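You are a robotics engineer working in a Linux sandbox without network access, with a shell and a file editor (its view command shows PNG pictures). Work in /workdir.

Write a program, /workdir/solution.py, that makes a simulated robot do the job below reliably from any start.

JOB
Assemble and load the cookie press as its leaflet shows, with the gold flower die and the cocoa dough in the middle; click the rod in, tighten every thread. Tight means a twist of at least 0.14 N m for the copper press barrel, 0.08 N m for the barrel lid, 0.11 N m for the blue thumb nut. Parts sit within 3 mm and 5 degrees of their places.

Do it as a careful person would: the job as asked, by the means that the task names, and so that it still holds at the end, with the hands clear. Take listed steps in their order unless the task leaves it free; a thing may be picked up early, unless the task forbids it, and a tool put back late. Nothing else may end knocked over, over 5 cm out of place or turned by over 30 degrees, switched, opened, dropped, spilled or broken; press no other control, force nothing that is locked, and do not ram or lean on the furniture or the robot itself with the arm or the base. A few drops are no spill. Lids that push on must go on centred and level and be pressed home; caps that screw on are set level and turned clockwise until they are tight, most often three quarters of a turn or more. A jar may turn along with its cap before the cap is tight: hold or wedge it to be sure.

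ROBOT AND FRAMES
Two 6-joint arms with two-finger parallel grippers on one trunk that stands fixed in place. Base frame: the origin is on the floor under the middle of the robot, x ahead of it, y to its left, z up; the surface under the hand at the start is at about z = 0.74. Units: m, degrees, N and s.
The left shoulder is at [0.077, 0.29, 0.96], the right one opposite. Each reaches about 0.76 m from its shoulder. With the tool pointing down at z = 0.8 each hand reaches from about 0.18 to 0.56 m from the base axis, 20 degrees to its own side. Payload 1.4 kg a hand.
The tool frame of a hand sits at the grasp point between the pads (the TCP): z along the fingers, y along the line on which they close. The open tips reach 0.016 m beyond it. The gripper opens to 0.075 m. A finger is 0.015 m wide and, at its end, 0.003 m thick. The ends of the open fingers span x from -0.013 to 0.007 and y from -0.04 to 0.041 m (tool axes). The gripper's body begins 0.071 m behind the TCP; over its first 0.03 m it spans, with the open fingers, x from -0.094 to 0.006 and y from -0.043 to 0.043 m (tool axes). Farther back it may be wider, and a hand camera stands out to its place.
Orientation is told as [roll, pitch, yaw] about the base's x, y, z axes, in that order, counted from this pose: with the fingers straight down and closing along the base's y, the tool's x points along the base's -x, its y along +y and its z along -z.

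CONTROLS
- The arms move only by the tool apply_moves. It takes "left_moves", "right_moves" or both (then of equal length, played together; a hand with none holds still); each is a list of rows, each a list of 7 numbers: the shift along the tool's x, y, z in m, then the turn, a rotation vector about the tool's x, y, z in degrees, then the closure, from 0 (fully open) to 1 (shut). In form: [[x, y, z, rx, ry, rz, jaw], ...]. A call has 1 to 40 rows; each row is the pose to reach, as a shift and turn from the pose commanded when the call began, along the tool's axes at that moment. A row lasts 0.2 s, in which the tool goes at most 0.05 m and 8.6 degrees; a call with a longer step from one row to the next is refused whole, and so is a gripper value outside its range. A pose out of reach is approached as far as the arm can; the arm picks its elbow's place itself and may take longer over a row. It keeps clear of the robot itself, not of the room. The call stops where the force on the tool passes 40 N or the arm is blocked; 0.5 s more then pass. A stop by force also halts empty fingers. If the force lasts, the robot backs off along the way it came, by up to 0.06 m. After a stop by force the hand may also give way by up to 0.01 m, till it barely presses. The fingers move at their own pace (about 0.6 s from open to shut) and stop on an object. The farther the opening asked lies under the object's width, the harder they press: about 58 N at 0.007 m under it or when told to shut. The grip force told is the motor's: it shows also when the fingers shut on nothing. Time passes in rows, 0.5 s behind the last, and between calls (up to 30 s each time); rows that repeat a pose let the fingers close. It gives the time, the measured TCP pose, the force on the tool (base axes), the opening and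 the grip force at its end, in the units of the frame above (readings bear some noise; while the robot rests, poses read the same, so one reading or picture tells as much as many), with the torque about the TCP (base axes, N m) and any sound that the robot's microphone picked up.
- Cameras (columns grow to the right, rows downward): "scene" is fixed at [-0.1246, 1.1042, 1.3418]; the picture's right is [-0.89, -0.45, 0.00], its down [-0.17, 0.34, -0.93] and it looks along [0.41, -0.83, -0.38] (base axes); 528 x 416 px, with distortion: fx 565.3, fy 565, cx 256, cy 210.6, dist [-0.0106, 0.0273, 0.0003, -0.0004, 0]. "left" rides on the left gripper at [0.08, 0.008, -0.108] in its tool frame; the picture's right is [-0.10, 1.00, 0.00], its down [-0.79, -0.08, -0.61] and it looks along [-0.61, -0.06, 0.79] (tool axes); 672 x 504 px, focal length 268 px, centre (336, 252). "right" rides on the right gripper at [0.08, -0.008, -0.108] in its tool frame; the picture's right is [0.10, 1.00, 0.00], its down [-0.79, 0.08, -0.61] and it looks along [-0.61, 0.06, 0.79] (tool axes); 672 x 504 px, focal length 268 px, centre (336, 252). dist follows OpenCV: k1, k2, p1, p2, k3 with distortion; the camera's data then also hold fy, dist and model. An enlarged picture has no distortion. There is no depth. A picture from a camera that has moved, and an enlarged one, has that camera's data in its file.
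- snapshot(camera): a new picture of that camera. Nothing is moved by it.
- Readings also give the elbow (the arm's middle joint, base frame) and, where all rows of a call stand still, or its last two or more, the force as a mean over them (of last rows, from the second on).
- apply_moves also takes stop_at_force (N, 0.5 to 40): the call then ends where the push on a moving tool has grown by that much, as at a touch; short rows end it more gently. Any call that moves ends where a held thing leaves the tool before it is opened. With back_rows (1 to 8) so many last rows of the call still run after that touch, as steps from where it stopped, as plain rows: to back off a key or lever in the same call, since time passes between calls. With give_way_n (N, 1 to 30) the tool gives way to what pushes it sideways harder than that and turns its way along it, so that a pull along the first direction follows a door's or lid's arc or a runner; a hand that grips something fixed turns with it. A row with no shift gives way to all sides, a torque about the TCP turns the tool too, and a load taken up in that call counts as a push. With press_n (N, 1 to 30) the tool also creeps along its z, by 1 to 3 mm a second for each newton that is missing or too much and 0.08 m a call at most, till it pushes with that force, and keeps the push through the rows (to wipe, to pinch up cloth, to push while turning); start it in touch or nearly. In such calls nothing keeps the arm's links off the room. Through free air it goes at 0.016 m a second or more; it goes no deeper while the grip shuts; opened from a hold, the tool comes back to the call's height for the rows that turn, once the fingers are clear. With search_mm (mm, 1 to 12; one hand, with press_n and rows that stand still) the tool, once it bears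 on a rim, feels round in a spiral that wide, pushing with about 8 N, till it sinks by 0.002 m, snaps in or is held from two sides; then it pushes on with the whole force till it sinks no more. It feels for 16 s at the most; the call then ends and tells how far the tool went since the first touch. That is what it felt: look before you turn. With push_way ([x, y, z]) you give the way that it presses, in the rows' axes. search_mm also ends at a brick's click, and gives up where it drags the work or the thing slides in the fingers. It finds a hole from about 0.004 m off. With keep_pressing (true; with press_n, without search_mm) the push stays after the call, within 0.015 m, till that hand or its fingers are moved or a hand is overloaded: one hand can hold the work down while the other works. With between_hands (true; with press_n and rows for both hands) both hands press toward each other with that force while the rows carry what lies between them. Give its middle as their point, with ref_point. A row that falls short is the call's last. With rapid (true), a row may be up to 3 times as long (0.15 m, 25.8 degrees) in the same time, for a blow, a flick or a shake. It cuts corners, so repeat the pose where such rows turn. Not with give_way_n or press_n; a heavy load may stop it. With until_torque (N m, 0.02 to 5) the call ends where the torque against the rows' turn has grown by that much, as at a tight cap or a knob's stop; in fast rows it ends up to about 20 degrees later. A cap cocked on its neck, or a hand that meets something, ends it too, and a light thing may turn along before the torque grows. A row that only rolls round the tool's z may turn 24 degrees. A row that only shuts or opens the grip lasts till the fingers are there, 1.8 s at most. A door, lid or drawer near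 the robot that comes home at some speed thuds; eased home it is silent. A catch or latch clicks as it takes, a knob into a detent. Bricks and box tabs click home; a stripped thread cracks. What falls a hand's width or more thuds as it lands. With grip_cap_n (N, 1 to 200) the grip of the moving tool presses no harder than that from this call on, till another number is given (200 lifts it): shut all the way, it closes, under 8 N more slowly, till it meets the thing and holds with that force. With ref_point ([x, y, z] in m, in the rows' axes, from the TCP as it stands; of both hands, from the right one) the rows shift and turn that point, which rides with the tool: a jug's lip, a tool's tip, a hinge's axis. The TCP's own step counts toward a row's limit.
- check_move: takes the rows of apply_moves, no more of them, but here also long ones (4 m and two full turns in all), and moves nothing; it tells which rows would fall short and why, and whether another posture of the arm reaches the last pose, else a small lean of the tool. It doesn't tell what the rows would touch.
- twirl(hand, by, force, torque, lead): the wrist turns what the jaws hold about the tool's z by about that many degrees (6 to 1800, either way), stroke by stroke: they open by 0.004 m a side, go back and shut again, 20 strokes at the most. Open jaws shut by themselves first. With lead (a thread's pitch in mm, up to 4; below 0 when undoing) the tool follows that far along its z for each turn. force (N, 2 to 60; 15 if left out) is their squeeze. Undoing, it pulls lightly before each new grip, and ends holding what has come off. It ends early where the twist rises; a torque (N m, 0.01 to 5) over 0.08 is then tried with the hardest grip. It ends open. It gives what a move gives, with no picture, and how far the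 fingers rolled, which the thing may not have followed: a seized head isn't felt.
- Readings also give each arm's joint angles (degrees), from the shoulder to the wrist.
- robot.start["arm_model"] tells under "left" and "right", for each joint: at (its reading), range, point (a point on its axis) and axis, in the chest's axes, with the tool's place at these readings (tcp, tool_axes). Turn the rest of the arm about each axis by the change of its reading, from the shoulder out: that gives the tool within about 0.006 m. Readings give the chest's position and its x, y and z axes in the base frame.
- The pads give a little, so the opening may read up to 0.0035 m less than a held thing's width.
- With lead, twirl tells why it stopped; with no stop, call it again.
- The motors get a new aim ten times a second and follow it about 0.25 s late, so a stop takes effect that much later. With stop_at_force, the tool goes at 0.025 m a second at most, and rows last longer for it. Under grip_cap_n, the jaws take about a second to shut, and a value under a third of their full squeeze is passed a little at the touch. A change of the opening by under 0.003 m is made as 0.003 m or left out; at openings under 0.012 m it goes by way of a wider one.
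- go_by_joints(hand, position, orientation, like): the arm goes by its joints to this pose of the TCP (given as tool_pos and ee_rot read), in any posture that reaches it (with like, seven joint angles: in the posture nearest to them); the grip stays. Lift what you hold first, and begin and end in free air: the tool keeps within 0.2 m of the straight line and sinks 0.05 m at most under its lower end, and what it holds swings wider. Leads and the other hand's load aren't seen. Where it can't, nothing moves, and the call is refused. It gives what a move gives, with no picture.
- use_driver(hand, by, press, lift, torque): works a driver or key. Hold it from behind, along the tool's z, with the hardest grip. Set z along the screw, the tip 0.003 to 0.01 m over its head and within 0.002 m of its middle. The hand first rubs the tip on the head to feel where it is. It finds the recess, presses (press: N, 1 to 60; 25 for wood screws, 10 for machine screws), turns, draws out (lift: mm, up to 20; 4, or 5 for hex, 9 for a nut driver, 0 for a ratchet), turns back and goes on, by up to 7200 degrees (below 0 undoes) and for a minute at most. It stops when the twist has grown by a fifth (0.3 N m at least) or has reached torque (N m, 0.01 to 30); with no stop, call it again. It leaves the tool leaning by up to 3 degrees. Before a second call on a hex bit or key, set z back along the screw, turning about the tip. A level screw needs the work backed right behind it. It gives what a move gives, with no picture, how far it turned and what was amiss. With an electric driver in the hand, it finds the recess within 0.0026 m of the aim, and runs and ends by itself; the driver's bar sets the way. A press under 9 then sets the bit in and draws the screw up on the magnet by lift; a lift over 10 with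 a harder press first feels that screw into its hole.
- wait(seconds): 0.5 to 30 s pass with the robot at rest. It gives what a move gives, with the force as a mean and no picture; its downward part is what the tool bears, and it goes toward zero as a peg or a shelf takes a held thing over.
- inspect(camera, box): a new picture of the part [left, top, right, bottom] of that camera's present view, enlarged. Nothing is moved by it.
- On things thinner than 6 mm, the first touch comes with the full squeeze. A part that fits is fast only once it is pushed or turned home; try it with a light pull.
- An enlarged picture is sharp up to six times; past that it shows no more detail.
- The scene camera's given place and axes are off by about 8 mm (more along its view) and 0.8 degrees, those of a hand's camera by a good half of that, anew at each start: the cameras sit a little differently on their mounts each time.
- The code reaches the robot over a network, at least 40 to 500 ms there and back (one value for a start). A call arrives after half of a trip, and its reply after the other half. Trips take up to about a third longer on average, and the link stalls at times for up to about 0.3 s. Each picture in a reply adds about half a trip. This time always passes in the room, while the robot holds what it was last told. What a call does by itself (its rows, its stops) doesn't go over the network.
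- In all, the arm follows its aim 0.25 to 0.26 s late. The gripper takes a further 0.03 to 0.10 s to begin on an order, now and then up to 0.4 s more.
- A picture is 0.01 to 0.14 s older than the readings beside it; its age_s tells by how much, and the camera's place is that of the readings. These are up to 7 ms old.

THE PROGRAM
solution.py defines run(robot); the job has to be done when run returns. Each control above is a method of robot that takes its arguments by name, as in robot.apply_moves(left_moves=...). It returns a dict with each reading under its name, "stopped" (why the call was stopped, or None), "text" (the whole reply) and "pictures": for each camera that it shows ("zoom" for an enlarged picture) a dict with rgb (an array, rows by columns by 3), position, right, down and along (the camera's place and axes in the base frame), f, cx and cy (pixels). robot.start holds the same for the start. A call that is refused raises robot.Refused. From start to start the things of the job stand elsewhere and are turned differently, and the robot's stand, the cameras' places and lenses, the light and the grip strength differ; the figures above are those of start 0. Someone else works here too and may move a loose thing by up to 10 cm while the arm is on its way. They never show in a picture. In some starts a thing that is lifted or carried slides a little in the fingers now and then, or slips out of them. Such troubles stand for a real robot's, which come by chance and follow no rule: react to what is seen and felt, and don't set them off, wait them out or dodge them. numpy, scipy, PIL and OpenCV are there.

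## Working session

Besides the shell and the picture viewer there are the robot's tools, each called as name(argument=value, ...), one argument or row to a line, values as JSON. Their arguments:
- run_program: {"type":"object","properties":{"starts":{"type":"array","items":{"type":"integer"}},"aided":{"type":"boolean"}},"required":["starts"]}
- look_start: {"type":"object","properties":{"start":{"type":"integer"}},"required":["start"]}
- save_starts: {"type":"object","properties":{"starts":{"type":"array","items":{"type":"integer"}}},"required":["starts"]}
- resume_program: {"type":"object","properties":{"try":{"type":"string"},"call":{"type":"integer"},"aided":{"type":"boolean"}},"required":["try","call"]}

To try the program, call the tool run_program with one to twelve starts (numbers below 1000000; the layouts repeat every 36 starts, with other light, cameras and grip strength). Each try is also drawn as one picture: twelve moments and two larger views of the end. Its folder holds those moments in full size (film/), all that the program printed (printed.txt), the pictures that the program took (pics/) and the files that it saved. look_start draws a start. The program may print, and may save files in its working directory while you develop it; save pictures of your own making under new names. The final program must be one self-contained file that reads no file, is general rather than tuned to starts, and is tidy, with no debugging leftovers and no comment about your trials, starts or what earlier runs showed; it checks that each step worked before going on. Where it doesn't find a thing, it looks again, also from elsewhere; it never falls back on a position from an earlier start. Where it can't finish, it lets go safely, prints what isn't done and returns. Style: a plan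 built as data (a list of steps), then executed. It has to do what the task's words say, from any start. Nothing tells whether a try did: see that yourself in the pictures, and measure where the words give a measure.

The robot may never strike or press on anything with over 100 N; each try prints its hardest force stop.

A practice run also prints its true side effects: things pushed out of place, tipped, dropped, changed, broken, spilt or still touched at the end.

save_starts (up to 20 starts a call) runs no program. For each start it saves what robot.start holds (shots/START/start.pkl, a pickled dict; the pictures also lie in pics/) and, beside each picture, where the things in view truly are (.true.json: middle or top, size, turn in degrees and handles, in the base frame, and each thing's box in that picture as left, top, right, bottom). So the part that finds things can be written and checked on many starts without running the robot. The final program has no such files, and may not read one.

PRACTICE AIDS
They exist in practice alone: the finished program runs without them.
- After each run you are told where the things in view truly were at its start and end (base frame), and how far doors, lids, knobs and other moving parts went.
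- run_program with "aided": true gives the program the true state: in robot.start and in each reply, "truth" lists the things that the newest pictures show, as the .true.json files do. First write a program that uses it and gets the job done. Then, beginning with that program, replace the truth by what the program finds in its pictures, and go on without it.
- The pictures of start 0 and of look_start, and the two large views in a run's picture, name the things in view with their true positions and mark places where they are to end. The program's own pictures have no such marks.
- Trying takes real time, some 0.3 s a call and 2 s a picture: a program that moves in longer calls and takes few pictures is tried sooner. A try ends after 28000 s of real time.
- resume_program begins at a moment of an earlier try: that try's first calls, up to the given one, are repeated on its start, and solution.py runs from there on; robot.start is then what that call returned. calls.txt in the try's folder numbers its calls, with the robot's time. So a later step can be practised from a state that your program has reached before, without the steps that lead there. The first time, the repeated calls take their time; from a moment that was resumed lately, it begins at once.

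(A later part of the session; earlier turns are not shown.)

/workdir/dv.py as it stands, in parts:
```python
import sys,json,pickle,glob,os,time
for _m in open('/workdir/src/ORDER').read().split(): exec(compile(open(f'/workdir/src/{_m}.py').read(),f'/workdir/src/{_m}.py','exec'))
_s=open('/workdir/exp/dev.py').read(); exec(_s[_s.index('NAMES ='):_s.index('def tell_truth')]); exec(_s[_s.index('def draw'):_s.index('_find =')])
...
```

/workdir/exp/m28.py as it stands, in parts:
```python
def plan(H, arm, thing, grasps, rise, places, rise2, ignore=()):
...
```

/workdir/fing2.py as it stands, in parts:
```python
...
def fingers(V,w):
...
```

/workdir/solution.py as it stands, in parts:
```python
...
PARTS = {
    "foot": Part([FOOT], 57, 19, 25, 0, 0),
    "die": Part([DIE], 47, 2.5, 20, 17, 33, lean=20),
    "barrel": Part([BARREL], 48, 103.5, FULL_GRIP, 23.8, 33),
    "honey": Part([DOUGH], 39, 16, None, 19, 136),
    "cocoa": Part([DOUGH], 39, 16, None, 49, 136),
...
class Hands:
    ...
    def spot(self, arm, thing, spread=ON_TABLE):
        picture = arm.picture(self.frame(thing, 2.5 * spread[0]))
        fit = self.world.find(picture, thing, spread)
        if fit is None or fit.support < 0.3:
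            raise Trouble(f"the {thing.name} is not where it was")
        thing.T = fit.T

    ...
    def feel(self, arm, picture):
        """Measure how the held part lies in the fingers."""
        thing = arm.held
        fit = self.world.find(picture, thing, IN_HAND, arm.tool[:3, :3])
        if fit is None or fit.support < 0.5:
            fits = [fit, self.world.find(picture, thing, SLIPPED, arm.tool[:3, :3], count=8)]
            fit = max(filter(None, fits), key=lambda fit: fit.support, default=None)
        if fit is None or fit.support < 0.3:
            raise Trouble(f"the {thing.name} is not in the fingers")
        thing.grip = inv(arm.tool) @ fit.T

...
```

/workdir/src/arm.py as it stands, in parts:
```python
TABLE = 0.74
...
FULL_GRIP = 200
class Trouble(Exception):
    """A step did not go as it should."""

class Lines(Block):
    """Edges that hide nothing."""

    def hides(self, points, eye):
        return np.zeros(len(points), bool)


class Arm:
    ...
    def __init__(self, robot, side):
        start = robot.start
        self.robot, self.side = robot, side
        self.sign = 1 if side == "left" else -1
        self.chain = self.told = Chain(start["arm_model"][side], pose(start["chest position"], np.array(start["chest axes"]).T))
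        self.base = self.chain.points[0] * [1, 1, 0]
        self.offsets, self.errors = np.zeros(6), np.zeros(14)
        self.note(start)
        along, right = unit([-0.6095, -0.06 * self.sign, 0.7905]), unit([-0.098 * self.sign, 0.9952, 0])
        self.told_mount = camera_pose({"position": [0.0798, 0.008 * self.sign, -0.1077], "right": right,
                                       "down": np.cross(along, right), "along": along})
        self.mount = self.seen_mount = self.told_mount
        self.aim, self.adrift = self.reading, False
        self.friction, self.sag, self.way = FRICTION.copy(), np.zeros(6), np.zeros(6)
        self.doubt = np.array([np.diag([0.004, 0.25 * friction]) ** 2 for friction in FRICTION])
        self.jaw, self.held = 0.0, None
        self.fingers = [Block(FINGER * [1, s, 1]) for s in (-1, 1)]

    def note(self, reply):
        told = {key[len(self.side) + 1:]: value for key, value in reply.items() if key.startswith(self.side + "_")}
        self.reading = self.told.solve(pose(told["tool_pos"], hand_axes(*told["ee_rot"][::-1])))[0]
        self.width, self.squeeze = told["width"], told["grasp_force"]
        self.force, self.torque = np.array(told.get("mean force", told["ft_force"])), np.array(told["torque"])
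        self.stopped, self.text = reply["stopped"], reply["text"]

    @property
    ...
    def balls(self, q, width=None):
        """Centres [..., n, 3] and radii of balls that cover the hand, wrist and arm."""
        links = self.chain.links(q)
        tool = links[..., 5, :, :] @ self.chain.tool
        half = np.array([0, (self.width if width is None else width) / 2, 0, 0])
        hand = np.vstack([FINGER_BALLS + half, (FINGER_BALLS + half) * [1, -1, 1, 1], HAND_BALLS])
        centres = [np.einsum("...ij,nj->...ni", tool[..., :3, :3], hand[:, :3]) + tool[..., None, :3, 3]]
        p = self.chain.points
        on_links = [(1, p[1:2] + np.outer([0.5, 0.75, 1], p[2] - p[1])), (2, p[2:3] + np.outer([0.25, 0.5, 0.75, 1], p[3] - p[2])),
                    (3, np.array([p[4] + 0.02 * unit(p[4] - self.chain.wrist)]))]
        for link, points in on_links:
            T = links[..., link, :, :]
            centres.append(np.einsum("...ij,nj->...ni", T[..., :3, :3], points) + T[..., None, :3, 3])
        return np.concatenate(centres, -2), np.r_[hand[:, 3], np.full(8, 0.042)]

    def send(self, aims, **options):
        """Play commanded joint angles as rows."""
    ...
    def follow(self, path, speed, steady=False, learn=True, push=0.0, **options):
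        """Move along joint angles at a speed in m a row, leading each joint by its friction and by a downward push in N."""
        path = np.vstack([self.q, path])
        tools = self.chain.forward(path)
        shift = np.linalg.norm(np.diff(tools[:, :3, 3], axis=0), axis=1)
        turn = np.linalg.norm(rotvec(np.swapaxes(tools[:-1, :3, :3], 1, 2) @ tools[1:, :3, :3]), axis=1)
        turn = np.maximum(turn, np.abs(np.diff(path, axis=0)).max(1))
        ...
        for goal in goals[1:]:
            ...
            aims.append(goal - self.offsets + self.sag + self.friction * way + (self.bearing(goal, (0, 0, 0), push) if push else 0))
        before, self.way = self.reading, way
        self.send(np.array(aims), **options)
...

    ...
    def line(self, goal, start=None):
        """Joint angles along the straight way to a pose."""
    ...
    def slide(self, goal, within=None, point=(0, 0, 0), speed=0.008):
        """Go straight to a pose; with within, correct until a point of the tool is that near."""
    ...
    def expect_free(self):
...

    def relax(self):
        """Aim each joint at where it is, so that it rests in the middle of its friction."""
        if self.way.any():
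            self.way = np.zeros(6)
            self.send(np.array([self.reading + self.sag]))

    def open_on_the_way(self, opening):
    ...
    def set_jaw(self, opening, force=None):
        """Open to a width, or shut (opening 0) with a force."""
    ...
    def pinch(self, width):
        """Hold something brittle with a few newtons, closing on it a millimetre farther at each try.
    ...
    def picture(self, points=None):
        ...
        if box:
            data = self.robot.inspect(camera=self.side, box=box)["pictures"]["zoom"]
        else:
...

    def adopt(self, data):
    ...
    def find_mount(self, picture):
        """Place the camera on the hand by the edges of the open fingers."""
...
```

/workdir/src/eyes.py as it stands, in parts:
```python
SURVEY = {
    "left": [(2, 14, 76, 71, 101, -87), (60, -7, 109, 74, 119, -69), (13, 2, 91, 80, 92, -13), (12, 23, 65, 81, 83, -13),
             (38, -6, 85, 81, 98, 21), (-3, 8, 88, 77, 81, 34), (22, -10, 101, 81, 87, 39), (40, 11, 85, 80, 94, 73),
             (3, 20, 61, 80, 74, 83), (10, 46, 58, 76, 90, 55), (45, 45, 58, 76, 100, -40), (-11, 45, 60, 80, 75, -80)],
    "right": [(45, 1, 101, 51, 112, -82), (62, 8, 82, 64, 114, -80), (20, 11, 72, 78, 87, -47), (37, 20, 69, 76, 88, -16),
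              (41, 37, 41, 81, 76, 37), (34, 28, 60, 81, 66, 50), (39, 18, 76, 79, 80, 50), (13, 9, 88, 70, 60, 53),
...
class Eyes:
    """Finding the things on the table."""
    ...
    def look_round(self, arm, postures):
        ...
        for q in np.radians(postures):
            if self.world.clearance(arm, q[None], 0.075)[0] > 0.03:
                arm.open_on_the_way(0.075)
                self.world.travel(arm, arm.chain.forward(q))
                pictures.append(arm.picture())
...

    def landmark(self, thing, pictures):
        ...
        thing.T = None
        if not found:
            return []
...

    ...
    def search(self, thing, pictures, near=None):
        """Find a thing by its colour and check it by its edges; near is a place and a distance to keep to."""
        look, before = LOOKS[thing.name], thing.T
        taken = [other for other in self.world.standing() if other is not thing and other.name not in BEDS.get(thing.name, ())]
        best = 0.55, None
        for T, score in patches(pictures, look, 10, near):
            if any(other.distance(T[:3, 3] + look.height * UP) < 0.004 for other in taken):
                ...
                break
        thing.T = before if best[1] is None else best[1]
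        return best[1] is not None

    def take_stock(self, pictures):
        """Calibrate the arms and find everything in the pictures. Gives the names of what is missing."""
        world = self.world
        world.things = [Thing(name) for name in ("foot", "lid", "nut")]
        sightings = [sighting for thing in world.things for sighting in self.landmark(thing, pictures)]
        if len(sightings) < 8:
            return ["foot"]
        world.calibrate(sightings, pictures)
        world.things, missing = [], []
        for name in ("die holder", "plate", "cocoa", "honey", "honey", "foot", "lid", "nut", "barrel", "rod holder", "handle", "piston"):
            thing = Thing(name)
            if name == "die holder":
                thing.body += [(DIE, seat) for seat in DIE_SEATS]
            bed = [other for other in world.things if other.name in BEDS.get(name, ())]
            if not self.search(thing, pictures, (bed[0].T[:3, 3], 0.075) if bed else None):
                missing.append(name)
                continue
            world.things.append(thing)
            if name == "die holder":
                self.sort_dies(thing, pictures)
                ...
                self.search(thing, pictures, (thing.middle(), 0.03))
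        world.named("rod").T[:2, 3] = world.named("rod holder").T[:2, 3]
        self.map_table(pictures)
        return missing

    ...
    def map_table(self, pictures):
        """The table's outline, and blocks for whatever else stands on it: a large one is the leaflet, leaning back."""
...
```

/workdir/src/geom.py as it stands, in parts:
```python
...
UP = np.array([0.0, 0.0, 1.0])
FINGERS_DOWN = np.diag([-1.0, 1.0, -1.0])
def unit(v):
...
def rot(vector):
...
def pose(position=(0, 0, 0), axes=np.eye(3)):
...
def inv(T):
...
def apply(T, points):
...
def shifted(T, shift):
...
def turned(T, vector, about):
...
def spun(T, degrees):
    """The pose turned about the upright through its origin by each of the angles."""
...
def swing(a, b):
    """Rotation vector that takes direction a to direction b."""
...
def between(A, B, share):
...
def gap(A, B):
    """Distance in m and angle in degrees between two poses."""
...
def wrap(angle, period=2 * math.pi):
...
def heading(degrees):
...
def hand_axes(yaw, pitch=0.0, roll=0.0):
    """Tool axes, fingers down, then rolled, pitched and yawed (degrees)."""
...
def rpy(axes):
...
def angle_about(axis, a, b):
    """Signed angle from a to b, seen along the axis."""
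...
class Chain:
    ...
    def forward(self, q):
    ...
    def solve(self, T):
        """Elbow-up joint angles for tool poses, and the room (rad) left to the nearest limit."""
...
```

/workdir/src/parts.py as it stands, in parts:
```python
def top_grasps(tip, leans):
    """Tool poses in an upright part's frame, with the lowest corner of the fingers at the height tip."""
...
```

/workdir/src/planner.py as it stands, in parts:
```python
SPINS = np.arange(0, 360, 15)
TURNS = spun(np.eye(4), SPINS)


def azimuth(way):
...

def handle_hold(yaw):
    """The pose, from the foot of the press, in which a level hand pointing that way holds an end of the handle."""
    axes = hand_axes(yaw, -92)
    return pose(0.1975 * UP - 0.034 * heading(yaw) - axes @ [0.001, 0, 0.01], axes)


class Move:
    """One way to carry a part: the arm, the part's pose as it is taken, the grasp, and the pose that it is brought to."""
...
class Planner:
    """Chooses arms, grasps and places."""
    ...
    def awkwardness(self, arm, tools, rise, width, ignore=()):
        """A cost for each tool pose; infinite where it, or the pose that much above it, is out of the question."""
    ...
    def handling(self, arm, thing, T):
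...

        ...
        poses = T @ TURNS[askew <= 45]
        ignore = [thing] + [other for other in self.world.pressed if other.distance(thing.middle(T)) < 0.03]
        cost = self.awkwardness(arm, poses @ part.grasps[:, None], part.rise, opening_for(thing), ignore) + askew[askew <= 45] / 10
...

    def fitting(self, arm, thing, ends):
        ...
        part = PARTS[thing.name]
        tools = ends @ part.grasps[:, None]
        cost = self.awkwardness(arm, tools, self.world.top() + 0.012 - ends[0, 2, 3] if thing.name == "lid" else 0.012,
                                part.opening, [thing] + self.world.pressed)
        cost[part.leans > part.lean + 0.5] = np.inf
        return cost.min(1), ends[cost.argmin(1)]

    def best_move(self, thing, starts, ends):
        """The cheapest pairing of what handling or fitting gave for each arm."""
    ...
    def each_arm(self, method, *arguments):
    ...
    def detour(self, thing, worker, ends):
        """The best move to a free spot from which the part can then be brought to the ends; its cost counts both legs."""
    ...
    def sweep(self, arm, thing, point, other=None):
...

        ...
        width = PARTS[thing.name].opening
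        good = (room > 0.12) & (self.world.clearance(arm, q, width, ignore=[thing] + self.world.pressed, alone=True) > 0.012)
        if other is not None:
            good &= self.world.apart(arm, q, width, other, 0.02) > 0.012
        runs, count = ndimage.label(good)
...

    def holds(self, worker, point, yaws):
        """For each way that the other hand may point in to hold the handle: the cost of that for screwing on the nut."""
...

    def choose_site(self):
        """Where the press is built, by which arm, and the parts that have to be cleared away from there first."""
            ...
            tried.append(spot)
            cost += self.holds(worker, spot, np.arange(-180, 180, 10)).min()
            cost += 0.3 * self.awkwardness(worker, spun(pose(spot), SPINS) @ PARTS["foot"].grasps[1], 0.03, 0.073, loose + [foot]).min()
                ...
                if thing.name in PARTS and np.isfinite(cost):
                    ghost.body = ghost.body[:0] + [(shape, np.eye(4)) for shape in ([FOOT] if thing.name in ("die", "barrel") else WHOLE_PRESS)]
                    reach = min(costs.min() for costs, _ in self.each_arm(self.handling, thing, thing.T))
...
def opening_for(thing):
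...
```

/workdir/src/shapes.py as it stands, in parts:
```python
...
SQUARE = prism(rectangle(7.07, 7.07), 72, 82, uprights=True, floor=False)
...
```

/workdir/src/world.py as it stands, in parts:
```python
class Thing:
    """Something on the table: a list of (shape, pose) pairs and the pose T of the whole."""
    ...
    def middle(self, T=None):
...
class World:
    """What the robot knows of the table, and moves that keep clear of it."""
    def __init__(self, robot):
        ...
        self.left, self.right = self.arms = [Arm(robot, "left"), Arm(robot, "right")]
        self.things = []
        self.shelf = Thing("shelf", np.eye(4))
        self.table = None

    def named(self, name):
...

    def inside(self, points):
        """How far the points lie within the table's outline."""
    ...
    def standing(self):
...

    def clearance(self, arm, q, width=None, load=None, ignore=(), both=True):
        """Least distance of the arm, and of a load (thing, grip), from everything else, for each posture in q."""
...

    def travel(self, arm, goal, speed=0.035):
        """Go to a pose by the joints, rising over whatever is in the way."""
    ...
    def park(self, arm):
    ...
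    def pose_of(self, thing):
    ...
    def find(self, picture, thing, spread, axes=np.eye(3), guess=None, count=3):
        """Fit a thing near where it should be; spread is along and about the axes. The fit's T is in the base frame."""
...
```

```bash
cd /workdir && python3 - <<'EOF'
import re
def sub(f,a,b,n=1):
    s=open(f).read(); assert s.count(a)>=1,(f,a); open(f,'w').write(s.replace(a,b) if n==0 else s.replace(a,b,n))
# planner
sub('src/planner.py','''def handle_hold(yaw):
    """The pose, from the foot of the press, in which a level hand pointing that way holds an end of the handle."""
    axes = hand_axes(yaw, -92)
    return pose(0.1975 * UP - 0.034 * heading(yaw) - axes @ [0.001, 0, 0.01], axes)


''','')
sub('src/planner.py','''TURNS = spun(np.eye(4), SPINS)
''','''TURNS = spun(np.eye(4), SPINS)
SHAFT_HOLDS = np.array([pose(0.16 * UP, hand_axes(yaw, -lean)) @ pose([0, 0, -0.006]) for yaw in range(0, 360, 10) for lean in (80, 92)])
''')
s=open('src/planner.py').read()
a=s.index('    def holds('); b=s.index('    def choose_site')
s=s[:a]+'''    def hold(self, worker, point, ignore):
        """The cost and the pose of the best hold that the other hand can take of the rod while the nut is screwed on."""
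        holder, nut = self.world.other(worker), self.world.named("nut")
        tools = pose(point) @ SHAFT_HOLDS
        q, room = holder.chain.solve(np.stack([tools @ pose([0, 0, -back]) for back in (0, 0.02, 0.06)]))
        best = np.inf, None
        for k in np.flatnonzero(room.min(0) > 0.06):
            clear = self.world.clearance(holder, q[:, k], PARTS["rod"].opening, ignore=ignore, alone=True).min()
            strokes = self.sweep(worker, nut, point + PARTS["nut"].rest * UP, q[0, k]) if clear > 0.005 else []
            if len(strokes) > 10:
                best = min(best, (80 / len(strokes) + 0.15 / room[:, k].min() + 0.01 / clear, tools[k]), key=lambda entry: entry[0])
        return best

'''+s[b:]
s=s.replace("cost += self.holds(worker, spot, np.arange(-180, 180, 10)).min()","cost += self.hold(worker, spot, loose + [foot])[0]")
s=s.replace("ignore = [thing] + [other for other in self.world.pressed if other.distance(thing.middle(T)) < 0.03]","ignore = [thing] + (self.world.pressed if self.world.on_press(thing.middle(T)) else [])")
s=s.replace("ghost.body = ghost.body[:0] + [(shape","ghost.body = [(shape")
s=s.replace('''        tools = ends @ part.grasps[:, None]
        cost = self.awkwardness(arm, tools, self.world.top() + 0.012 - ends[0, 2, 3] if thing.name == "lid" else 0.012,
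                                part.opening, [thing] + self.world.pressed)
''','''        rise = max(self.world.top() - ends[0, 2, 3], 0) + 0.012
        cost = self.awkwardness(arm, ends @ part.grasps[:, None], rise, part.opening, [thing] + self.world.pressed)
''')
s=s.replace("good = (room > 0.12) & (self.world.clearance(arm, q, width, ignore=[thing] + self.world.pressed, alone=True) > 0.012)",
 "ignore = [thing] + [near for near in self.world.standing() if np.linalg.norm((near.middle() - point)[:2]) < 0.03]\n        good = (room > 0.12) & (self.world.clearance(arm, q, width, ignore=ignore, alone=True) > 0.012)")
s=s.replace("good &= self.world.apart(arm, q, width, other, 0.02) > 0.012","good &= self.world.apart(arm, q, width, other) > 0.012")
open('src/planner.py','w').write(s)
# world
sub('src/world.py','''        self.things = []
''','''        self.things, self.pressed = [], []
''')
sub('src/world.py','''    def inside(self, points):''','''    def on_press(self, point):
        return bool(self.pressed) and np.linalg.norm((point - self.pressed[0].T[:3, 3])[:2]) < 0.03

    def top(self):
        """How high the press reaches."""
        return max(thing.corners()[:, 2].max() for thing in self.pressed)

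    def move(self, thing, T):
        """Note a thing's new pose; the foot takes along what is built on it."""
        for rider in self.pressed[1:] if thing.name == "foot" else []:
            rider.T = T @ inv(thing.T) @ rider.T
        thing.T = T

    def inside(self, points):''')
s=open('src/world.py').read()
a=s.index('    def clearance('); b=s.index('    def travel(')
s=s[:a]+'''    def clearance(self, arm, q, width=None, ignore=(), alone=False):
        """Least distance of the arm from everything else for each posture in q; alone leaves out its load and the other arm."""
        centres, radii = arm.balls(q, width)
        room = np.minimum((centres[..., 2] - radii - TABLE + 0.006).min(-1),
                          (self.shelf.distance(centres[..., :-8, :]) - radii[:-8]).min(-1))
        if not alone:
            room = np.minimum(room, self.apart(arm, q, width, self.other(arm).q) - 0.005)
        if arm.held and not alone:
            tool = arm.chain.forward(q)
            corners = np.einsum("...ij,nj->...ni", tool[..., :3, :3], arm.held.corners(arm.held.grip)) + tool[..., None, :3, 3]
            room = np.minimum(room, corners[..., 2].min(-1) - TABLE + 0.01)
            centres, radii = np.concatenate([centres, corners], -2), np.r_[radii, np.zeros(corners.shape[-2])]
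        for thing in self.standing():
            corners = thing.corners()
            near = np.all((centres > corners.min(0) - 0.08) & (centres < corners.max(0) + 0.08), -1)
            if thing not in ignore and near.any():
                distance = np.full(near.shape, 0.08)
                distance[near] = thing.distance(centres[near])
                room = np.minimum(room, (distance - radii).min(-1))
        return room

    def apart(self, arm, q, width, others):
        """Least distance of the arm from the other one, whose joint angles are given."""
        (mine, radii), (theirs, sizes) = arm.balls(q, width), self.other(arm).balls(others)
        distance = np.linalg.norm(mine[..., radii > 0.003, None, :] - theirs[sizes > 0.003], axis=-1)
        return (distance - radii[radii > 0.003, None] - sizes[sizes > 0.003]).min((-1, -2))

'''+s[b:]
open('src/world.py','w').write(s)
# arm
sub('src/arm.py','''        self.stopped, self.text = reply["stopped"], reply["text"]
''','''        self.stopped = reply["stopped"]
        self.heard += " ".join(line for line in reply["text"].splitlines() if "heard" in line)
''')
sub('src/arm.py','''        self.offsets, self.errors = np.zeros(6), np.zeros(14)
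''','''        self.offsets, self.errors, self.heard = np.zeros(6), np.zeros(14), ""
''')
sub('src/arm.py','''        self.jaw, self.held = 0.0, None
''','''        self.jaw, self.held, self.strained = 0.0, None, False
''')
sub('src/arm.py','''        half = np.array([0, (self.width if width is None else width) / 2, 0, 0])
''','''        half = np.array([0, (max(self.width, 0.0751 * (1 - self.jaw)) if width is None else width) / 2, 0, 0])
''')
sub('src/arm.py',"before, self.way = self.reading, way","before, self.way, self.strained = self.reading, way, True")
sub('src/arm.py','''        if self.way.any():
            self.way = np.zeros(6)
''','''        if self.strained:
            self.way, self.strained = np.zeros(6), False
''')
sub('src/arm.py','''class Lines(Block):''','''class Lost(Trouble):
    """A thing is not where it should be."""

    def __init__(self, thing, where):
        super().__init__(f"the {thing.name} is not {where}")
        self.thing = thing


class Lines(Block):''')
# eyes
sub('src/eyes.py','''            if self.world.clearance(arm, q[None], 0.075)[0] > 0.03:
                arm.open_on_the_way(0.075)
''','''            if not arm.held:
                arm.open_on_the_way(0.075)
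            if self.world.clearance(arm, q[None])[0] > 0.03:
''')
sub('src/eyes.py','''        taken = [other for other in self.world.standing() if other is not thing and other.name not in BEDS.get(thing.name, ())]
''','''        taken = [other for other in self.world.standing() if other is not thing and other.name not in BEDS.get(thing.name, ())
                 and not (thing.name == "foot" and other in self.world.pressed)]
''')
sub('src/eyes.py','''        thing.T = before if best[1] is None else best[1]
        return best[1] is not None
''','''        thing.T = before
        if best[1] is not None:
            self.world.move(thing, best[1])
        return best[1] is not None

    def look_for(self, thing):
        """Find a thing again, from those postures first that look at where it was."""
        last, pictures = thing.middle(), []

        def askance(arm, posture):
            seen = apply(inv(arm.chain.forward(np.radians(posture)) @ arm.mount), last)
            return np.linalg.norm(seen[:2]) / max(seen[2], 0.01) + 4 * np.linalg.norm(seen)

        views = {arm: sorted(SURVEY[arm.side], key=lambda posture: askance(arm, posture)) for arm in self.world.arms}
        first, second = sorted(views, key=lambda arm: (bool(arm.held), askance(arm, views[arm][0])))
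        for arm, postures, near in ((first, views[first][:4], (last, 0.14)), (first, views[first][4:], (last, 0.25)),
                                    (second, views[second], None)):
            pictures += self.look_round(arm, postures)
            if pictures and self.search(thing, pictures, near):
                return True
        return False
''')
sub('src/eyes.py','''        world.named("rod").T[:2, 3] = world.named("rod holder").T[:2, 3]
        self.map_table(pictures)
''','''        if not missing:
            world.named("rod").T[:2, 3] = world.named("rod holder").T[:2, 3]
        self.map_table(pictures)
''')
open('src/ORDER','w').write('geom edges shapes arm parts sight world eyes planner hands job\n')
EOF
cat > src/hands.py <<'EOF'


ON_TABLE = np.array([0.004, 0.004, 0.002, 0.004, 0.004, 0.004])
NEARBY = np.array([0.0015, 0.0015, 0.0015, 0.004, 0.004, 0.004])
PERCHED = np.array([0.002, 0.002, 0.003, 0.03, 0.03, 0.004])
IN_HAND = np.array([0.002, 0.0006, 0.002, 0.012, 0.03, 0.01])
SLIPPED = np.array([0.008, 0.002, 0.008, 0.03, 0.15, 0.03])
PAD = np.array([0, 0, 0.012])


def upright(T, position):
    return pose(position, rot(swing(T[:3, 2], UP)) @ T[:3, :3])


def tilt(T):
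    return math.degrees(math.acos(min(T[2, 2], 1)))


class Hands:
    """Looking closely, taking, carrying, setting down and turning."""

    def __init__(self, world):
        self.world = world

    def close_up(self, arm, thing, margin):
        corners = thing.corners(self.world.pose_of(thing))
        return arm.picture(corners + margin * unit(corners - corners.mean(0)))

    def spot(self, arm, thing, spread=ON_TABLE, least=0.4):
        """Measure where a thing stands. A lying barrel is also tried end for end."""
        picture, guesses = self.close_up(arm, thing, 2.5 * spread[0]), [thing.T]
        if thing.name == "handle" or tilt(thing.T) > 45:
            spread = np.r_[spread[:5], 12 * spread[5]]
        if tilt(thing.T) > 45:
            guesses.append(turned(thing.T, math.pi * UP, thing.middle()))
        fits = [self.world.find(picture, thing, spread, guess=guess) for guess in guesses]
        fit = max(filter(None, fits), key=lambda fit: fit.merit, default=None)
        if fit is None or fit.support < least:
            raise Lost(thing, "where it was")
        self.world.move(thing, fit.T)

    def feel(self, arm):
        """Measure how the held part lies in the fingers."""
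        thing = arm.held
        if abs(arm.width + 0.0015 - PARTS[thing.name].width) > 0.006:
            raise Lost(thing, "in the fingers")
        picture = self.close_up(arm, thing, 0.008)
        fit = self.world.find(picture, thing, IN_HAND, arm.tool[:3, :3])
        if fit is None or fit.support < 0.5:
            fits = [fit, self.world.find(picture, thing, SLIPPED, arm.tool[:3, :3], count=8)]
            fit = max(filter(None, fits), key=lambda fit: fit.merit, default=None)
        if fit is None or fit.support < 0.25:
            raise Lost(thing, "in the fingers")
        thing.grip = inv(arm.tool) @ fit.T

    def approach(self, arm, goal, rise, opening=None):
        """Go to a pose that much above the goal, with the other hand out of the way."""
        if not self.world.other(arm).anchored:
            self.world.park(self.world.other(arm))
        if opening:
            arm.open_on_the_way(opening)
        self.world.travel(arm, shifted(goal, rise * UP))

    def rise(self, arm, height):
        """Go straight up, as far as the arm reaches."""
        for share in (1, 0.75, 0.5, 0.25):
            goal = shifted(arm.tool, share * height * UP)
            if arm.chain.solve(goal)[1] > 0.02:
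                return arm.slide(goal, speed=0.012)

    def shut(self, arm, thing, force):
        """Close the fingers on a part; gives its pose in the hand."""
        part = PARTS[thing.name]
        if force:
            arm.set_jaw(0, force)
        else:
            arm.pinch(part.width)
        if abs(arm.width + 0.0015 - part.width) > 0.004 or arm.squeeze < 0.8:
            arm.set_jaw(opening_for(thing))
            raise Lost(thing, "between the fingers")
        grip = inv(arm.tool) @ thing.T
        return shifted(grip, [0, -apply(grip, apply(inv(grip), PAD) * UP)[1], 0])

    def take(self, thing, move):
        """Take a part and lift it clear."""
        arm, part = move.arm, PARTS[thing.name]
        self.approach(arm, move.start @ move.grasp, part.rise, opening_for(thing))
        planned = inv(thing.T) @ move.start
        for spread in (ON_TABLE, NEARBY):
            before = thing.T
            self.spot(arm, thing, np.maximum(spread, PERCHED) if self.world.on_press(thing.middle()) else spread)
            if gap(before, thing.T)[1] > 25:
                raise Trouble(f"the {thing.name} lies the other way round")
            arm.slide(thing.T @ planned @ move.grasp, within=0.0009, point=PAD)
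        thing.T = thing.T @ planned
        thing.grip, arm.held = self.shut(arm, thing, part.force), thing
        self.rise(arm, part.rise)
        self.feel(arm)

    def bring(self, arm, T, within=None):
        """Take the held part straight to a pose."""
        arm.slide(T @ inv(arm.held.grip), within, arm.held.grip[:3, 3])

    def lower(self, arm, start, end, step):
        """Take the held part down in steps, until it bears on something. Gives the height that it has got to."""
        thing, forces = arm.held, [arm.force[2]]
        for share in np.linspace(0, 1, int((start[2, 3] - end[2, 3]) / step + 0.5) + 1)[1:]:
            goal = between(start, end, share)
            arm.follow(arm.line(goal @ inv(thing.grip)), 0.003, learn=False)
            arm.expect_free()
            lag, felt = self.world.pose_of(thing)[2, 3] - goal[2, 3], arm.force[2] - np.median(forces)
            if lag > 0.004 or lag + felt / 1000 > 0.0045:
                break
            forces.append(arm.force[2])
        arm.relax()
        return self.world.pose_of(thing)[2, 3]

    def let_go(self, arm, opening):
        thing = arm.held
        self.world.pose_of(thing)
        arm.set_jaw(opening)
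        arm.held = thing.grip = None

    def set_down(self, arm, T):
        """Put the held part on the table."""
        thing, part = arm.held, PARTS[arm.held.name]
        self.approach(arm, T @ inv(thing.grip), part.rise)
        self.feel(arm)
        self.bring(arm, shifted(T, 0.006 * UP), 0.002)
        self.lower(arm, shifted(T, 0.006 * UP), shifted(T, -0.009 * UP), 0.003)
        self.let_go(arm, part.opening)
        thing.T = pose([*thing.T[:2, 3], T[2, 3]], T[:3, :3])
        self.rise(arm, part.rise)
        self.spot(arm, thing)

    def turn_to(self, arm, thing, yaw):
        """Swing the open hand round a part on the press to a yaw, and shut it there. Gives the part's pose in the hand."""
        part, point = PARTS[thing.name], thing.T[:3, 3]
        grasp = top_grasps(part.tip, [0])[0]
        now = yaw + wrap(rpy(arm.tool[:3, :3])[2] - azimuth(point - arm.base), 360) - (yaw - azimuth(point - arm.base))
        if abs(now - yaw) > 5:
            path = spun(pose(point), np.linspace(now, yaw, int(abs(now - yaw) / 3) + 2)[1:]) @ grasp
            arm.follow(arm.chain.solve(path)[0], 0.06, steady=True, rapid=True)
            arm.expect_free()
        self.spot(arm, thing, NEARBY, 0.3)
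        thing.T = spun(pose(thing.T[:3, 3]), [yaw])[0]
        arm.slide(thing.T @ grasp, within=0.0012, point=PAD)
        return self.shut(arm, thing, THREADS[thing.name].force)

    def twist(self, arm, thing, grip, angles, pushes, limit):
        """Turn a part clockwise through the angles in turn, till the twist passes the limit. Gives how far, and the twist."""
        start, pitch = thing.T, THREADS[thing.name].pitch

        def tools(angles):
            return np.array([shifted(T, -pitch * angle / 360 * UP) for T, angle in zip(spun(start, -angles), angles)]) @ inv(grip)

        gone = twist = 0.0
        if pushes[0]:
            arm.follow(arm.chain.solve(tools(np.zeros(1)))[0], 0.02, steady=True, push=pushes[0])
        for angle, push in zip(angles, pushes):
            path = arm.chain.solve(tools(np.linspace(gone, angle, int(abs(angle - gone) / 3) + 2)[1:]))[0]
            arm.follow(path, 0.03 if push else 0.05, steady=True, push=push, rapid=not push)
            arm.expect_free()
            gone, twist, now = angle, arm.torque[2], arm.tool @ grip
            if twist > limit:
                twist = (twist + arm.rest().torque[2]) / 2
            if twist > limit or np.linalg.norm((now - start)[:2, 3]) > 0.005 or tilt(now) > 3:
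                break
        reached = gone - wrap(math.degrees(angle_about(UP, (tools(np.array([gone]))[0])[:3, 0], arm.tool[:3, 0])), 360)
        if pushes[0] or twist > limit:
            arm.follow(arm.chain.solve(tools(np.array([reached - 6 * max(twist, 0)])))[0], 0.02, steady=True, push=pushes[0] / 2)
        thing.T = shifted(start, -pitch * gone / 360 * UP)
        return gone, twist
EOF
cat > src/job.py <<'EOF'


PLAN = [
    ("survey", "table"),
    ("stand", "foot"),
    ("insert", "die"),
    ("insert", "barrel"),
    ("screw", "barrel"),
    ("insert", "honey"),
    ("insert", "cocoa"),
    ("insert", "honey"),
    ("insert", "piston"),
    ("insert", "rod"),
    ("click", "rod"),
    ("insert", "lid"),
    ("screw", "lid"),
    ("insert", "handle"),
    ("insert", "nut"),
    ("screw", "nut"),
    ("leave", "press"),
]
ATTEMPTS = 6
DOUGH_BED, DOUGH_STEP = 0.02, 0.0294
PALM_POINT = np.array([-0.044, 0, -0.071])
SECOND_TRIES = np.array([(0, 0), (1, 0), (-1, 0), (0, 0), (0.5, 1), (-0.5, -1)]) * 0.0013


class Job:
    """The steps of the plan. Each can be begun again after trouble."""

    def __init__(self, robot):
        self.world = World(robot)
        self.eyes, self.planner, self.hands = Eyes(self.world), Planner(self.world), Hands(self.world)
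        self.worker = self.foot = None

    def do(self, action, name):
        trouble = None
        for _ in range(ATTEMPTS):
            try:
                if trouble:
                    self.recover(trouble)
                return getattr(self, action)(name)
            except (Trouble, self.world.robot.Refused) as error:
                print(f"{action} {name}: {error}")
                trouble = error
        raise trouble

    def loose(self, name):
        """The part of that name that is still to be put into the press."""
        things = [thing for thing in self.world.things if thing.name == name and thing not in self.world.pressed]
        return max(things, key=lambda thing: (thing.grip is not None, self.world.on_press(thing.middle())))

    def survey(self, _):
        pictures = []
        for arm in self.world.arms:
            if arm.mount is arm.told_mount and not arm.find_mount(arm.adopt(self.world.robot.start["pictures"][arm.side])):
                arm.find_mount(arm.picture())
        for arm in self.world.arms[::-1]:
            pictures += self.eyes.look_round(arm, SURVEY[arm.side])
        missing = self.eyes.take_stock(pictures)
        if missing:
            for arm in self.world.arms[::-1]:
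                pictures += self.eyes.look_round(arm, np.array(SURVEY[arm.side]) + [10, -3, 6, -6, 0, -20])
            missing = self.eyes.take_stock(pictures)
        if missing:
            raise Trouble("not found: " + ", ".join(missing))

    def carrier(self, thing):
        return next((arm for arm in self.world.arms if arm.held is thing), None)

    def put_aside(self, thing, move):
        if not np.isfinite(move.cost):
            raise Trouble(f"neither hand can get at the {thing.name}")
        self.hands.take(thing, move)
        self.hands.set_down(move.arm, move.end)

    def stand(self, name):
        """Put the foot where one hand can work from above and the other reach in from the side."""
        world, planner = self.world, self.planner
        self.foot, world.pressed = world.named(name), []
        self.worker, in_the_way = planner.choose_site()
        for thing in in_the_way:
            anywhere = [(np.zeros(len(PARTS[thing.name].grasps)), PARTS[thing.name].grasps)] * 2
            self.put_aside(thing, planner.detour(thing, self.worker, anywhere))
        if np.linalg.norm((self.foot.T[:3, 3] - planner.site)[:2]) > 0.012:
            ends = planner.each_arm(planner.handling, self.foot, pose(planner.site))
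            move = planner.best_move(self.foot, planner.each_arm(planner.handling, self.foot, self.foot.T), ends)
            if not np.isfinite(move.cost):
                self.put_aside(self.foot, planner.detour(self.foot, self.worker, ends))
                move = planner.best_move(self.foot, planner.each_arm(planner.handling, self.foot, self.foot.T), ends)
            self.put_aside(self.foot, move)
        world.pressed = [self.foot]

    def entries(self, thing):
        """Poses in which a part can go into the press; the handle has to fit the square, and leave the rod free to be held."""
        entry = pose(apply(self.foot.T, PARTS[thing.name].entry * UP))
        if thing.name != "handle":
            return entry @ TURNS
        ends = spun(entry, azimuth(self.world.named("rod").T[:3, 0]) + np.arange(0, 360, 90))
        costs = []
        for end in ends[:2]:
            self.world.things.append(Thing("handle", shifted(end, (PARTS["handle"].rest - PARTS["handle"].entry) * UP)))
            costs.append(self.planner.hold(self.worker, self.foot.T[:3, 3], self.world.pressed + [thing])[0])
            self.world.things.pop()
        return ends[np.tile(np.array(costs) <= min(costs) + 2, 2)]

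    def fetch(self, thing):
        """Take a part in a grasp in which it can go into the press, by way of a free spot if that is easier."""
        planner = self.planner
        ends = planner.each_arm(planner.fitting, thing, self.entries(thing))
        for last in (False, True):
            move = planner.best_move(thing, planner.each_arm(planner.handling, thing, thing.T), ends)
            aside = Move(np.inf) if last or move.cost < 7 or thing.name == "rod" else planner.detour(thing, self.worker, ends)
            if np.isfinite(move.cost) and move.cost <= aside.cost:
                return self.hands.take(thing, move)
            self.put_aside(thing, aside)

    def line_up(self, arm, thing):
        """Look at the press past the held part. Gives the part's poses at its entry and where it is let go."""
        world, hands, part = self.world, self.hands, PARTS[thing.name]
        ends = self.entries(thing)
        over = max(world.top() - ends[0, 2, 3], 0) + 0.008
        tools = ends @ inv(thing.grip)
        costs = self.planner.awkwardness(arm, tools, over, arm.width, [thing] + world.pressed)
        views = np.array([[shifted(tool, over * UP + part.view[0] * np.cross(tool[:3, 1], UP) + side * part.view[1] * tool[:3, 1])
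                           for side in (1, -1)] for tool in tools])
        costs = costs[:, None] + 0.3 * self.planner.awkwardness(arm, views, 0, arm.width, [thing] + world.pressed)
        if not np.isfinite(costs.min()):
            raise Trouble(f"the {thing.name} cannot be put in as it is held")
        best = np.unravel_index(costs.argmin(), costs.shape)
        hands.approach(arm, views[best], 0)
        hands.feel(arm)
        hands.spot(arm, self.foot, least=0.3)
        axes, target = ends[best[0], :3, :3], self.foot
        if thing.name in ("rod", "lid", "handle", "nut"):
            target = world.named("piston" if thing.name == "rod" else "rod")
            hands.spot(arm, target, np.array([0.0015, 0.0015, 0.001, 0.015, 0.015, 0.3]), 0.25)
        if thing.name == "handle":
            self.read_square(arm, target)
            axes = rot(UP * wrap(angle_about(UP, axes[:, 0], target.T[:3, 0]), math.pi / 2)) @ axes
        level = apply(inv(target.T), self.foot.T[:3, 3])[2]
        entry = pose(apply(target.T, (level + max(part.entry, 0.21 * (thing.name == "lid"))) * UP), axes)
        entry[2, 3] = self.foot.T[2, 3] + part.entry
        base = self.foot if thing.name == "lid" else target
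        end = pose([*apply(base.T, (part.release[0] + (base is target) * level) * UP)[:2], self.foot.T[2, 3] + part.release[0]], axes)
        arm.slide(shifted(entry, over * UP) @ inv(thing.grip), speed=0.012)
        return entry, end

    def read_square(self, arm, rod):
        """Measure how the square on the rod is turned."""
        square, body = Thing("square", rod.T, [SQUARE]), rod.body
        rod.body = [solid for solid in body if solid[0] is not SQUARE]
        picture = self.hands.close_up(arm, square, 0.012)
        fits = [self.world.find(picture, square, [0.0003] * 3 + [0.002, 0.002, 0.2], guess=T, count=1) for T in spun(rod.T, range(0, 90, 15))]
        rod.body = body
        fit = max(filter(None, fits), key=lambda fit: fit.support, default=None)
        if fit:
            rod.T = pose(rod.T[:3, 3], fit.T[:3, :3])

    def insert(self, name):
        """Put a part into the press."""
        world, hands, part = self.world, self.hands, PARTS[name]
        thing = self.loose(name)
        if not self.carrier(thing):
            if world.on_press(thing.middle()) and self.in_place(thing):
                return
            self.fetch(thing)
        arm = self.carrier(thing)
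        for shift in SECOND_TRIES:
            entry, end = self.line_up(arm, thing)
            shift = shift[0] * np.cross(arm.tool[:3, 1], UP) + shift[1] * arm.tool[:3, 1]
            hands.bring(arm, shifted(entry, shift + 0.003 * UP))
            hands.feel(arm)
            hands.bring(arm, shifted(entry, shift), 0.0006)
            reached = hands.lower(arm, shifted(entry, shift), shifted(end, shift), 0.002 if part.entry > 0.21 or name == "rod" else 0.003)
            if reached - self.foot.T[2, 3] < part.release[1]:
                break
            hands.rise(arm, world.top() + 0.008 - reached)
        else:
            raise Trouble(f"the {name} does not go in")
        hands.let_go(arm, 0.03 if name == "piston" else min(part.opening + 0.006, 0.075))
        thing.T = pose([*end[:2, 3], self.foot.T[2, 3] + self.rest_height(thing)], end[:3, :3])
        lowest = apply(arm.tool, [0, 0, 0.016])[2]
        hands.rise(arm, max(world.top(), thing.corners()[:, 2].max()) + 0.012 - lowest)
        if not self.in_place(thing, arm):
            raise Lost(thing, "in its place")

    def rest_height(self, thing):
        return PARTS[thing.name].rest or DOUGH_BED + DOUGH_STEP * sum(PARTS[other.name].force is None for other in self.world.pressed)

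    def peer(self, aside, turn):
        """Bring the working hand's camera over the press, at a distance from its axis."""
        arm, axis = self.worker, self.foot.T[:3, 3] * [1, 1, 0]
        yaws = azimuth(axis - arm.base) + turn + np.arange(-30, 31, 15)
        tools = np.array([pose(axis + (0.08 - aside) * heading(yaw) + (self.world.top() + 0.035) * UP, hand_axes(yaw, -lean))
                          for yaw in yaws for lean in (0, 15, 30)])
        costs = self.planner.awkwardness(arm, tools, 0, 0.075)
        if np.isfinite(costs.min()):
            self.hands.approach(arm, tools[costs.argmin()], 0, 0.075)
        return arm

    def in_place(self, thing, arm=None):
        """Look, if need be from several sides, whether a part lies where it should in the press; if so it belongs to it from now on."""
        world, brittle, before = self.world, PARTS[thing.name].force is None, thing.T
        world.pressed.append(thing)
        height = self.rest_height(thing) - DOUGH_STEP * brittle
        thing.T = upright(before, apply(self.foot.T, height * UP))
        views = [(0.012, 0), (0.012, 60), (0.012, -60)] if brittle else [(0.07, 0), (0.07, 70), (0.05, -70)]
        for view in ([None] if arm and not brittle else []) + views:
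            eye = self.peer(*view) if view else arm
            try:
                self.hands.spot(eye, self.foot, least=0.3)
                self.hands.spot(eye, thing, PERCHED, 0.35)
            except Lost:
                continue
            at = inv(self.foot.T) @ thing.T
            if abs(at[2, 3] - height) < (0.008 if brittle else 0.003) and np.linalg.norm(at[:2, 3]) < 0.004 and tilt(at) < (9 if brittle else 4.5):
                return True
        world.pressed.remove(thing)
        return False

    def click(self, name):
        """Tap the rod home with the palm, a little harder each time; a lasting push would crush the dough."""
        rod, arm = self.world.named(name), self.worker
        tools = pose(apply(rod.T, [0, 0, 0.106])) @ TURNS @ pose(axes=FINGERS_DOWN) @ pose(-PALM_POINT)
        costs = self.planner.awkwardness(arm, tools, 0.08, 0.075, self.world.pressed)
        if not np.isfinite(costs.min()):
            raise Trouble("the hand cannot get over the rod")
        self.hands.approach(arm, tools[costs.argmin()], 0.08, 0.075)
        self.hands.spot(arm, self.foot, least=0.3)
        ready = pose(apply(rod.T, [0, 0, 0.106]), tools[costs.argmin(), :3, :3]) @ pose(-PALM_POINT)
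        arm.heard = ""
        for depth in np.arange(0.02, 0.049, 0.002):
            arm.slide(ready, within=0.0015, point=PALM_POINT)
            arm.relax()
            arm.send(np.array([arm.chain.solve(shifted(arm.chain.forward(arm.aim), -depth * UP))[0], arm.aim]))
            if "snap" in arm.heard or "click" in arm.heard:
                rod.T = shifted(rod.T, -0.002 * UP)
                return self.hands.rise(arm, 0.08)
        raise Trouble("the rod did not click")

    def hold_rod(self):
        """Take hold of the rod under the handle with the other hand, so that it cannot turn with the nut."""
        world, hands, rod = self.world, self.hands, self.world.named("rod")
        holder = world.other(self.worker)
        cost, tool = self.planner.hold(self.worker, self.foot.T[:3, 3], [self.foot, rod, world.named("piston")])
        if not np.isfinite(cost):
            raise Trouble("the other hand cannot reach the rod")
        hands.approach(holder, tool @ pose([0, 0, -0.06]), 0, PARTS["rod"].opening)
        for back, spread in ((0.025, 1.3 * ON_TABLE), (0, NEARBY)):
            hands.spot(holder, self.foot, spread, 0.3)
            goal = pose(apply(self.foot.T, 0.16 * UP), tool[:3, :3]) @ pose([0, 0, -0.006 - back])
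            holder.slide(goal, within=0.001 + back / 10, point=PAD)
        holder.anchored = True
        hands.shut(holder, rod, FULL_GRIP)
        return holder.q

    def release_rod(self):
        holder = self.world.other(self.worker)
        if holder.anchored:
            holder.set_jaw(PARTS["rod"].opening)
            holder.slide(holder.tool @ pose([0, 0, -0.06]))
            holder.anchored = False

    def screw(self, name):
        """Run a part down its thread stroke by stroke and tighten it, pushing so that the foot cannot turn along."""
        world, hands, arm = self.world, self.hands, self.worker
        thing, part, thread = world.named(name), PARTS[name], THREADS[name]
        other = self.hold_rod() if name == "nut" else None
        yaws = self.planner.sweep(arm, thing, thing.T[:3, 3], other)
        if len(yaws) < 8:
            raise Trouble(f"there is no room to turn the {name}")
        start = spun(pose(thing.T[:3, 3]), yaws[:1])[0] @ top_grasps(part.tip, [0])[0]
        rise = world.top() + 0.01 - thing.T[2, 3] - part.tip
        hands.approach(arm, start, rise, part.opening)
        hands.spot(arm, self.foot, least=0.3)
        arm.slide(pose([*thing.T[:2, 3], thing.T[2, 3] + start[2, 3] - (start @ inv(top_grasps(part.tip, [0])[0]))[2, 3]], start[:3, :3]))
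        sweep, total, tight = yaws[0] - yaws[-1], 0, False
        steps = np.linspace(0, sweep, int(sweep / (45 if thread.push else 110)) + 2)[1:]
        while not tight:
            if total > 360 * thread.turns + 720:
                raise Trouble(f"the {name} does not get tight")
            grip = hands.turn_to(arm, thing, yaws[0])
            gone, twist = hands.twist(arm, thing, grip, steps, np.full(len(steps), thread.push), 0.6 * thread.twist)
            total += gone
            if twist > 0.6 * thread.twist:
                arm.set_jaw(part.opening)
                grip = hands.turn_to(arm, thing, min(np.median(yaws) + 20, yaws[0]))
                more = np.arange(1, 10)
                tight = hands.twist(arm, thing, grip, 3.0 * more, thread.push * (1 + more / 8), thread.twist)[1] > thread.twist
            arm.set_jaw(part.opening)
        hands.rise(arm, world.top() + 0.012 - apply(arm.tool, [0, 0, 0.016])[2])
        self.release_rod()
        self.check_seat(thing)

    def check_seat(self, thing):
        """A part that got tight has to be at the end of its thread; the barrel and the lid are then one with the foot."""
        seat = THREADS[thing.name].seat
        for view in (None, (0.07, 0), (0.07, 70)):
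            arm = self.peer(*view) if view else self.worker
            self.hands.spot(arm, self.foot, least=0.3)
            thing.T = self.foot.T @ pose(seat * UP)
            self.hands.spot(arm, thing, PERCHED, 0.3)
            if abs((inv(self.foot.T) @ thing.T)[2, 3] - seat) < 0.002:
                break
        else:
            raise Trouble(f"the {thing.name} is not screwed home")
        if thing.name != "nut":
            self.foot.body.append((thing.body[0][0], pose(seat * UP)))
            self.world.things.remove(thing)
            self.world.pressed.remove(thing)

    def leave(self, _):
        for arm in self.world.arms:
            self.world.park(arm)

    def recover(self, trouble):
        """Get the hands clear, put down what cannot be used as it is held, and look for what is lost."""
        world, hands = self.world, self.hands
        lost = trouble.thing if isinstance(trouble, Lost) else None
        for arm in sorted(world.arms, key=lambda arm: arm.anchored):
            if arm.anchored:
                self.release_rod()
                continue
            if arm.held and (arm.held is lost or arm.squeeze < 0.5 or abs(arm.width + 0.0015 - PARTS[arm.held.name].width) > 0.006):
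                lost = arm.held
                hands.let_go(arm, PARTS[lost.name].opening)
            elif not arm.held and arm.jaw > 0.99:
                arm.set_jaw(min(arm.width + 0.016, 0.075))
            low = min(apply(arm.tool, [0, 0, 0.016])[2], arm.held.corners(world.pose_of(arm.held))[:, 2].min() if arm.held else 9)
            near = world.pressed and np.linalg.norm((arm.tool - self.foot.T)[:2, 3]) < 0.07
            if low < (world.top() + 0.008 if near else TABLE + 0.05):
                hands.rise(arm, (world.top() + 0.012 if near else TABLE + 0.055) - low)
        if lost:
            self.find_again(lost)
        for arm in world.arms:
            if arm.held and not lost and arm.held.name != "rod":
                self.put_back(arm)

    def put_back(self, arm):
        thing = arm.held
        lies = np.array([T @ turn for T in self.planner.lies(thing, self.worker) for turn in TURNS])
        costs = self.planner.awkwardness(arm, lies @ inv(thing.grip), PARTS[thing.name].rise, opening_for(thing)) if len(lies) else [np.inf]
        if np.isfinite(min(costs)):
            self.hands.set_down(arm, lies[np.argmin(costs)])

    def find_again(self, thing):
        world = self.world
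        if thing in world.pressed:
            self.eyes.look_for(self.foot)
        elif thing.name == "rod":
            holder = world.named("rod holder")
            if self.eyes.look_for(holder):
                thing.T = shifted(holder.T, 0.008 * UP)
        elif not self.eyes.look_for(thing) and not world.on_press(thing.middle()):
            raise Lost(thing, "to be seen anywhere")

    def give_up(self):
        """Leave nothing in the hands, and the hands clear."""
        for step in (lambda: self.recover(Trouble()), lambda: self.leave(None)):
            try:
                step()
            except (Trouble, self.world.robot.Refused) as error:
                print(f"while letting go: {error}")


def run(robot):
    job = Job(robot)
    for count, (action, name) in enumerate(PLAN):
        try:
            job.do(action, name)
        except (Trouble, robot.Refused):
            job.give_up()
            print("Not done: " + ", ".join(" ".join(step) for step in PLAN[count:]))
            return
    print("The cookie press is assembled and loaded.")
EOF
python3 - <<'EOF'
def sub(f,a,b,n=1):
    s=open(f).read(); assert s.count(a)>=1,(f,a); open(f,'w').write(s.replace(a,b,n))
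sub('/workdir/src/arm.py','self.jaw, self.held, self.strained = 0.0, None, False','self.jaw, self.held, self.strained, self.anchored = 0.0, None, False, False')
sub('/workdir/src/arm.py','''    def relax(self):''','''    def rest(self):
        """Take a fresh reading."""
        self.note(self.robot.wait(seconds=0.5))
        return self

    def relax(self):''')
EOF
grep -h -A3 "pressed\|more" runs/048_start0/printed.txt | cut -c1-170 | head -20; ls cal
```

```text
[441] pressed [350.85 191.38 893.3 ] [ 1.4 -0.8 18.5] [-0.08 -0.01 -0.01] []
[443] stroke [350.02 187.11 868.25] [  -0.81   -1.11 -128.3 ] [ 1.8  0.1 20.1] [-0.02  0.16  0.05] [] {'foot': (37.0, 0.74, 0.346, 0.194), 'barrel': (-165.0, 0.764, 0.346
[450] width 0.0559 [-1.35  0.32  0.01] [-0.04 -0.08  0.  ]
[451] pressed [351.86 192.95 891.68] [-1.8  0.2 20.8] [-0.13 -0.23  0.04] []
[453] stroke [347.92 188.84 865.28] [  -0.48   -1.9  -128.11] [ 2.7 -1.8 20.4] [0.21 0.45 0.11] [] {'foot': (36.0, 0.74, 0.346, 0.194), 'barrel': (-166.0, 0.764, 0.346, 0
[459] width 0.0559 [-0.51  0.35  1.19] [-0.06 -0.06 -0.03]
[460] pressed [351.39 190.26 889.63] [ 0.   1.6 20.9] [-0.09 -0.08 -0.06] []
[462] stroke [347.62 188.52 864.54] [  -0.22   -0.99 -127.82] [ 1.2 -0.5 21.5] [0.17 0.27 0.06] [] {'foot': (35.0, 0.74, 0.346, 0.194), 'barrel': (-167.0, 0.764, 0.346, 0
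[470] width 0.0559 [-0.1   0.36  1.33] [-0.04 -0.17 -0.04]
[471] pressed [354.8  189.19 890.21] [-1.8  0.8 21.7] [-0.26 -0.58 -0.02] []
[473] stroke [342.55 156.63 866.7 ] [   1.85   -8.53 -128.05] [-1.9 -4.2 26.5] [-0.21  0.43  0.12] [] {'foot': (-106.0, 0.737, 0.341, 0.142), 'barrel': (52.0, 0.764, 0.33
[487] width 0.0 [ 0.06 -0.39  1.56] [-0.03  0.02 -0.02]
[488] pressed [302.67 230.62 841.18] [0.8 0.2 0.1] [-0.04  0.03 -0.03] []
[490] stroke [283.88 220.07 819.46] [ -12.88   -7.43 -125.16] [ 2.3 -1.6 -0.7] [0.06 0.01 0.03] [] {'foot': (76.0, 0.72, 0.36, 0.237), 'barrel': (-98.0, 0.734, 0.3, 0.257
[501] width 0.0 [-0.57 -0.08  0.29] [ 0.05 -0.03  0.06]
[502] pressed [325.69 215.42 850.35] [0.7 0.1 1.6] [-0.06 -0.04  0.  ] []
[504] stroke [310.82 191.22 821.37] [  -8.13   -7.27 -127.02] [ 0.6 -0.6 -0.3] [-0.02 -0.03  0.06] [] {'foot': (76.0, 0.72, 0.36, 0.237), 'barrel': (-98.0, 0.734, 0.3, 0.
[509] more [ 8.55 -6.53 80.78] [0.4 0.2 0.9] [0.01 0.   0.07] [] {'foot': (76.0, 0.72, 0.36, 0.237), 'barrel': (-98.0, 0.734, 0.3, 0.257), 'lid': (-107.0, 0.732, 0.247, 0
[511] more [10.03 -8.91 77.14] [-3.3  1.7  9.9] [-0.04 -0.38  0.02] [] {'foot': (76.0, 0.72, 0.36, 0.237), 'barrel': (-98.0, 0.734, 0.3, 0.257), 'lid': (-107.0, 0.732, 0.
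[513] more [10.84 -9.51 72.57] [-4.8  1.5 24.4] [-0.06 -0.84  0.05] [] {'foot': (76.0, 0.72, 0.361, 0.237), 'barrel': (-98.0, 0.734, 0.3, 0.257), 'lid': (-107.0, 0.732, 0
1.pkl
10.pkl
11.pkl
12.pkl
2.pkl
3.pkl
4.pkl
5.pkl
6.pkl
7.pkl
8.pkl
9.pkl
```

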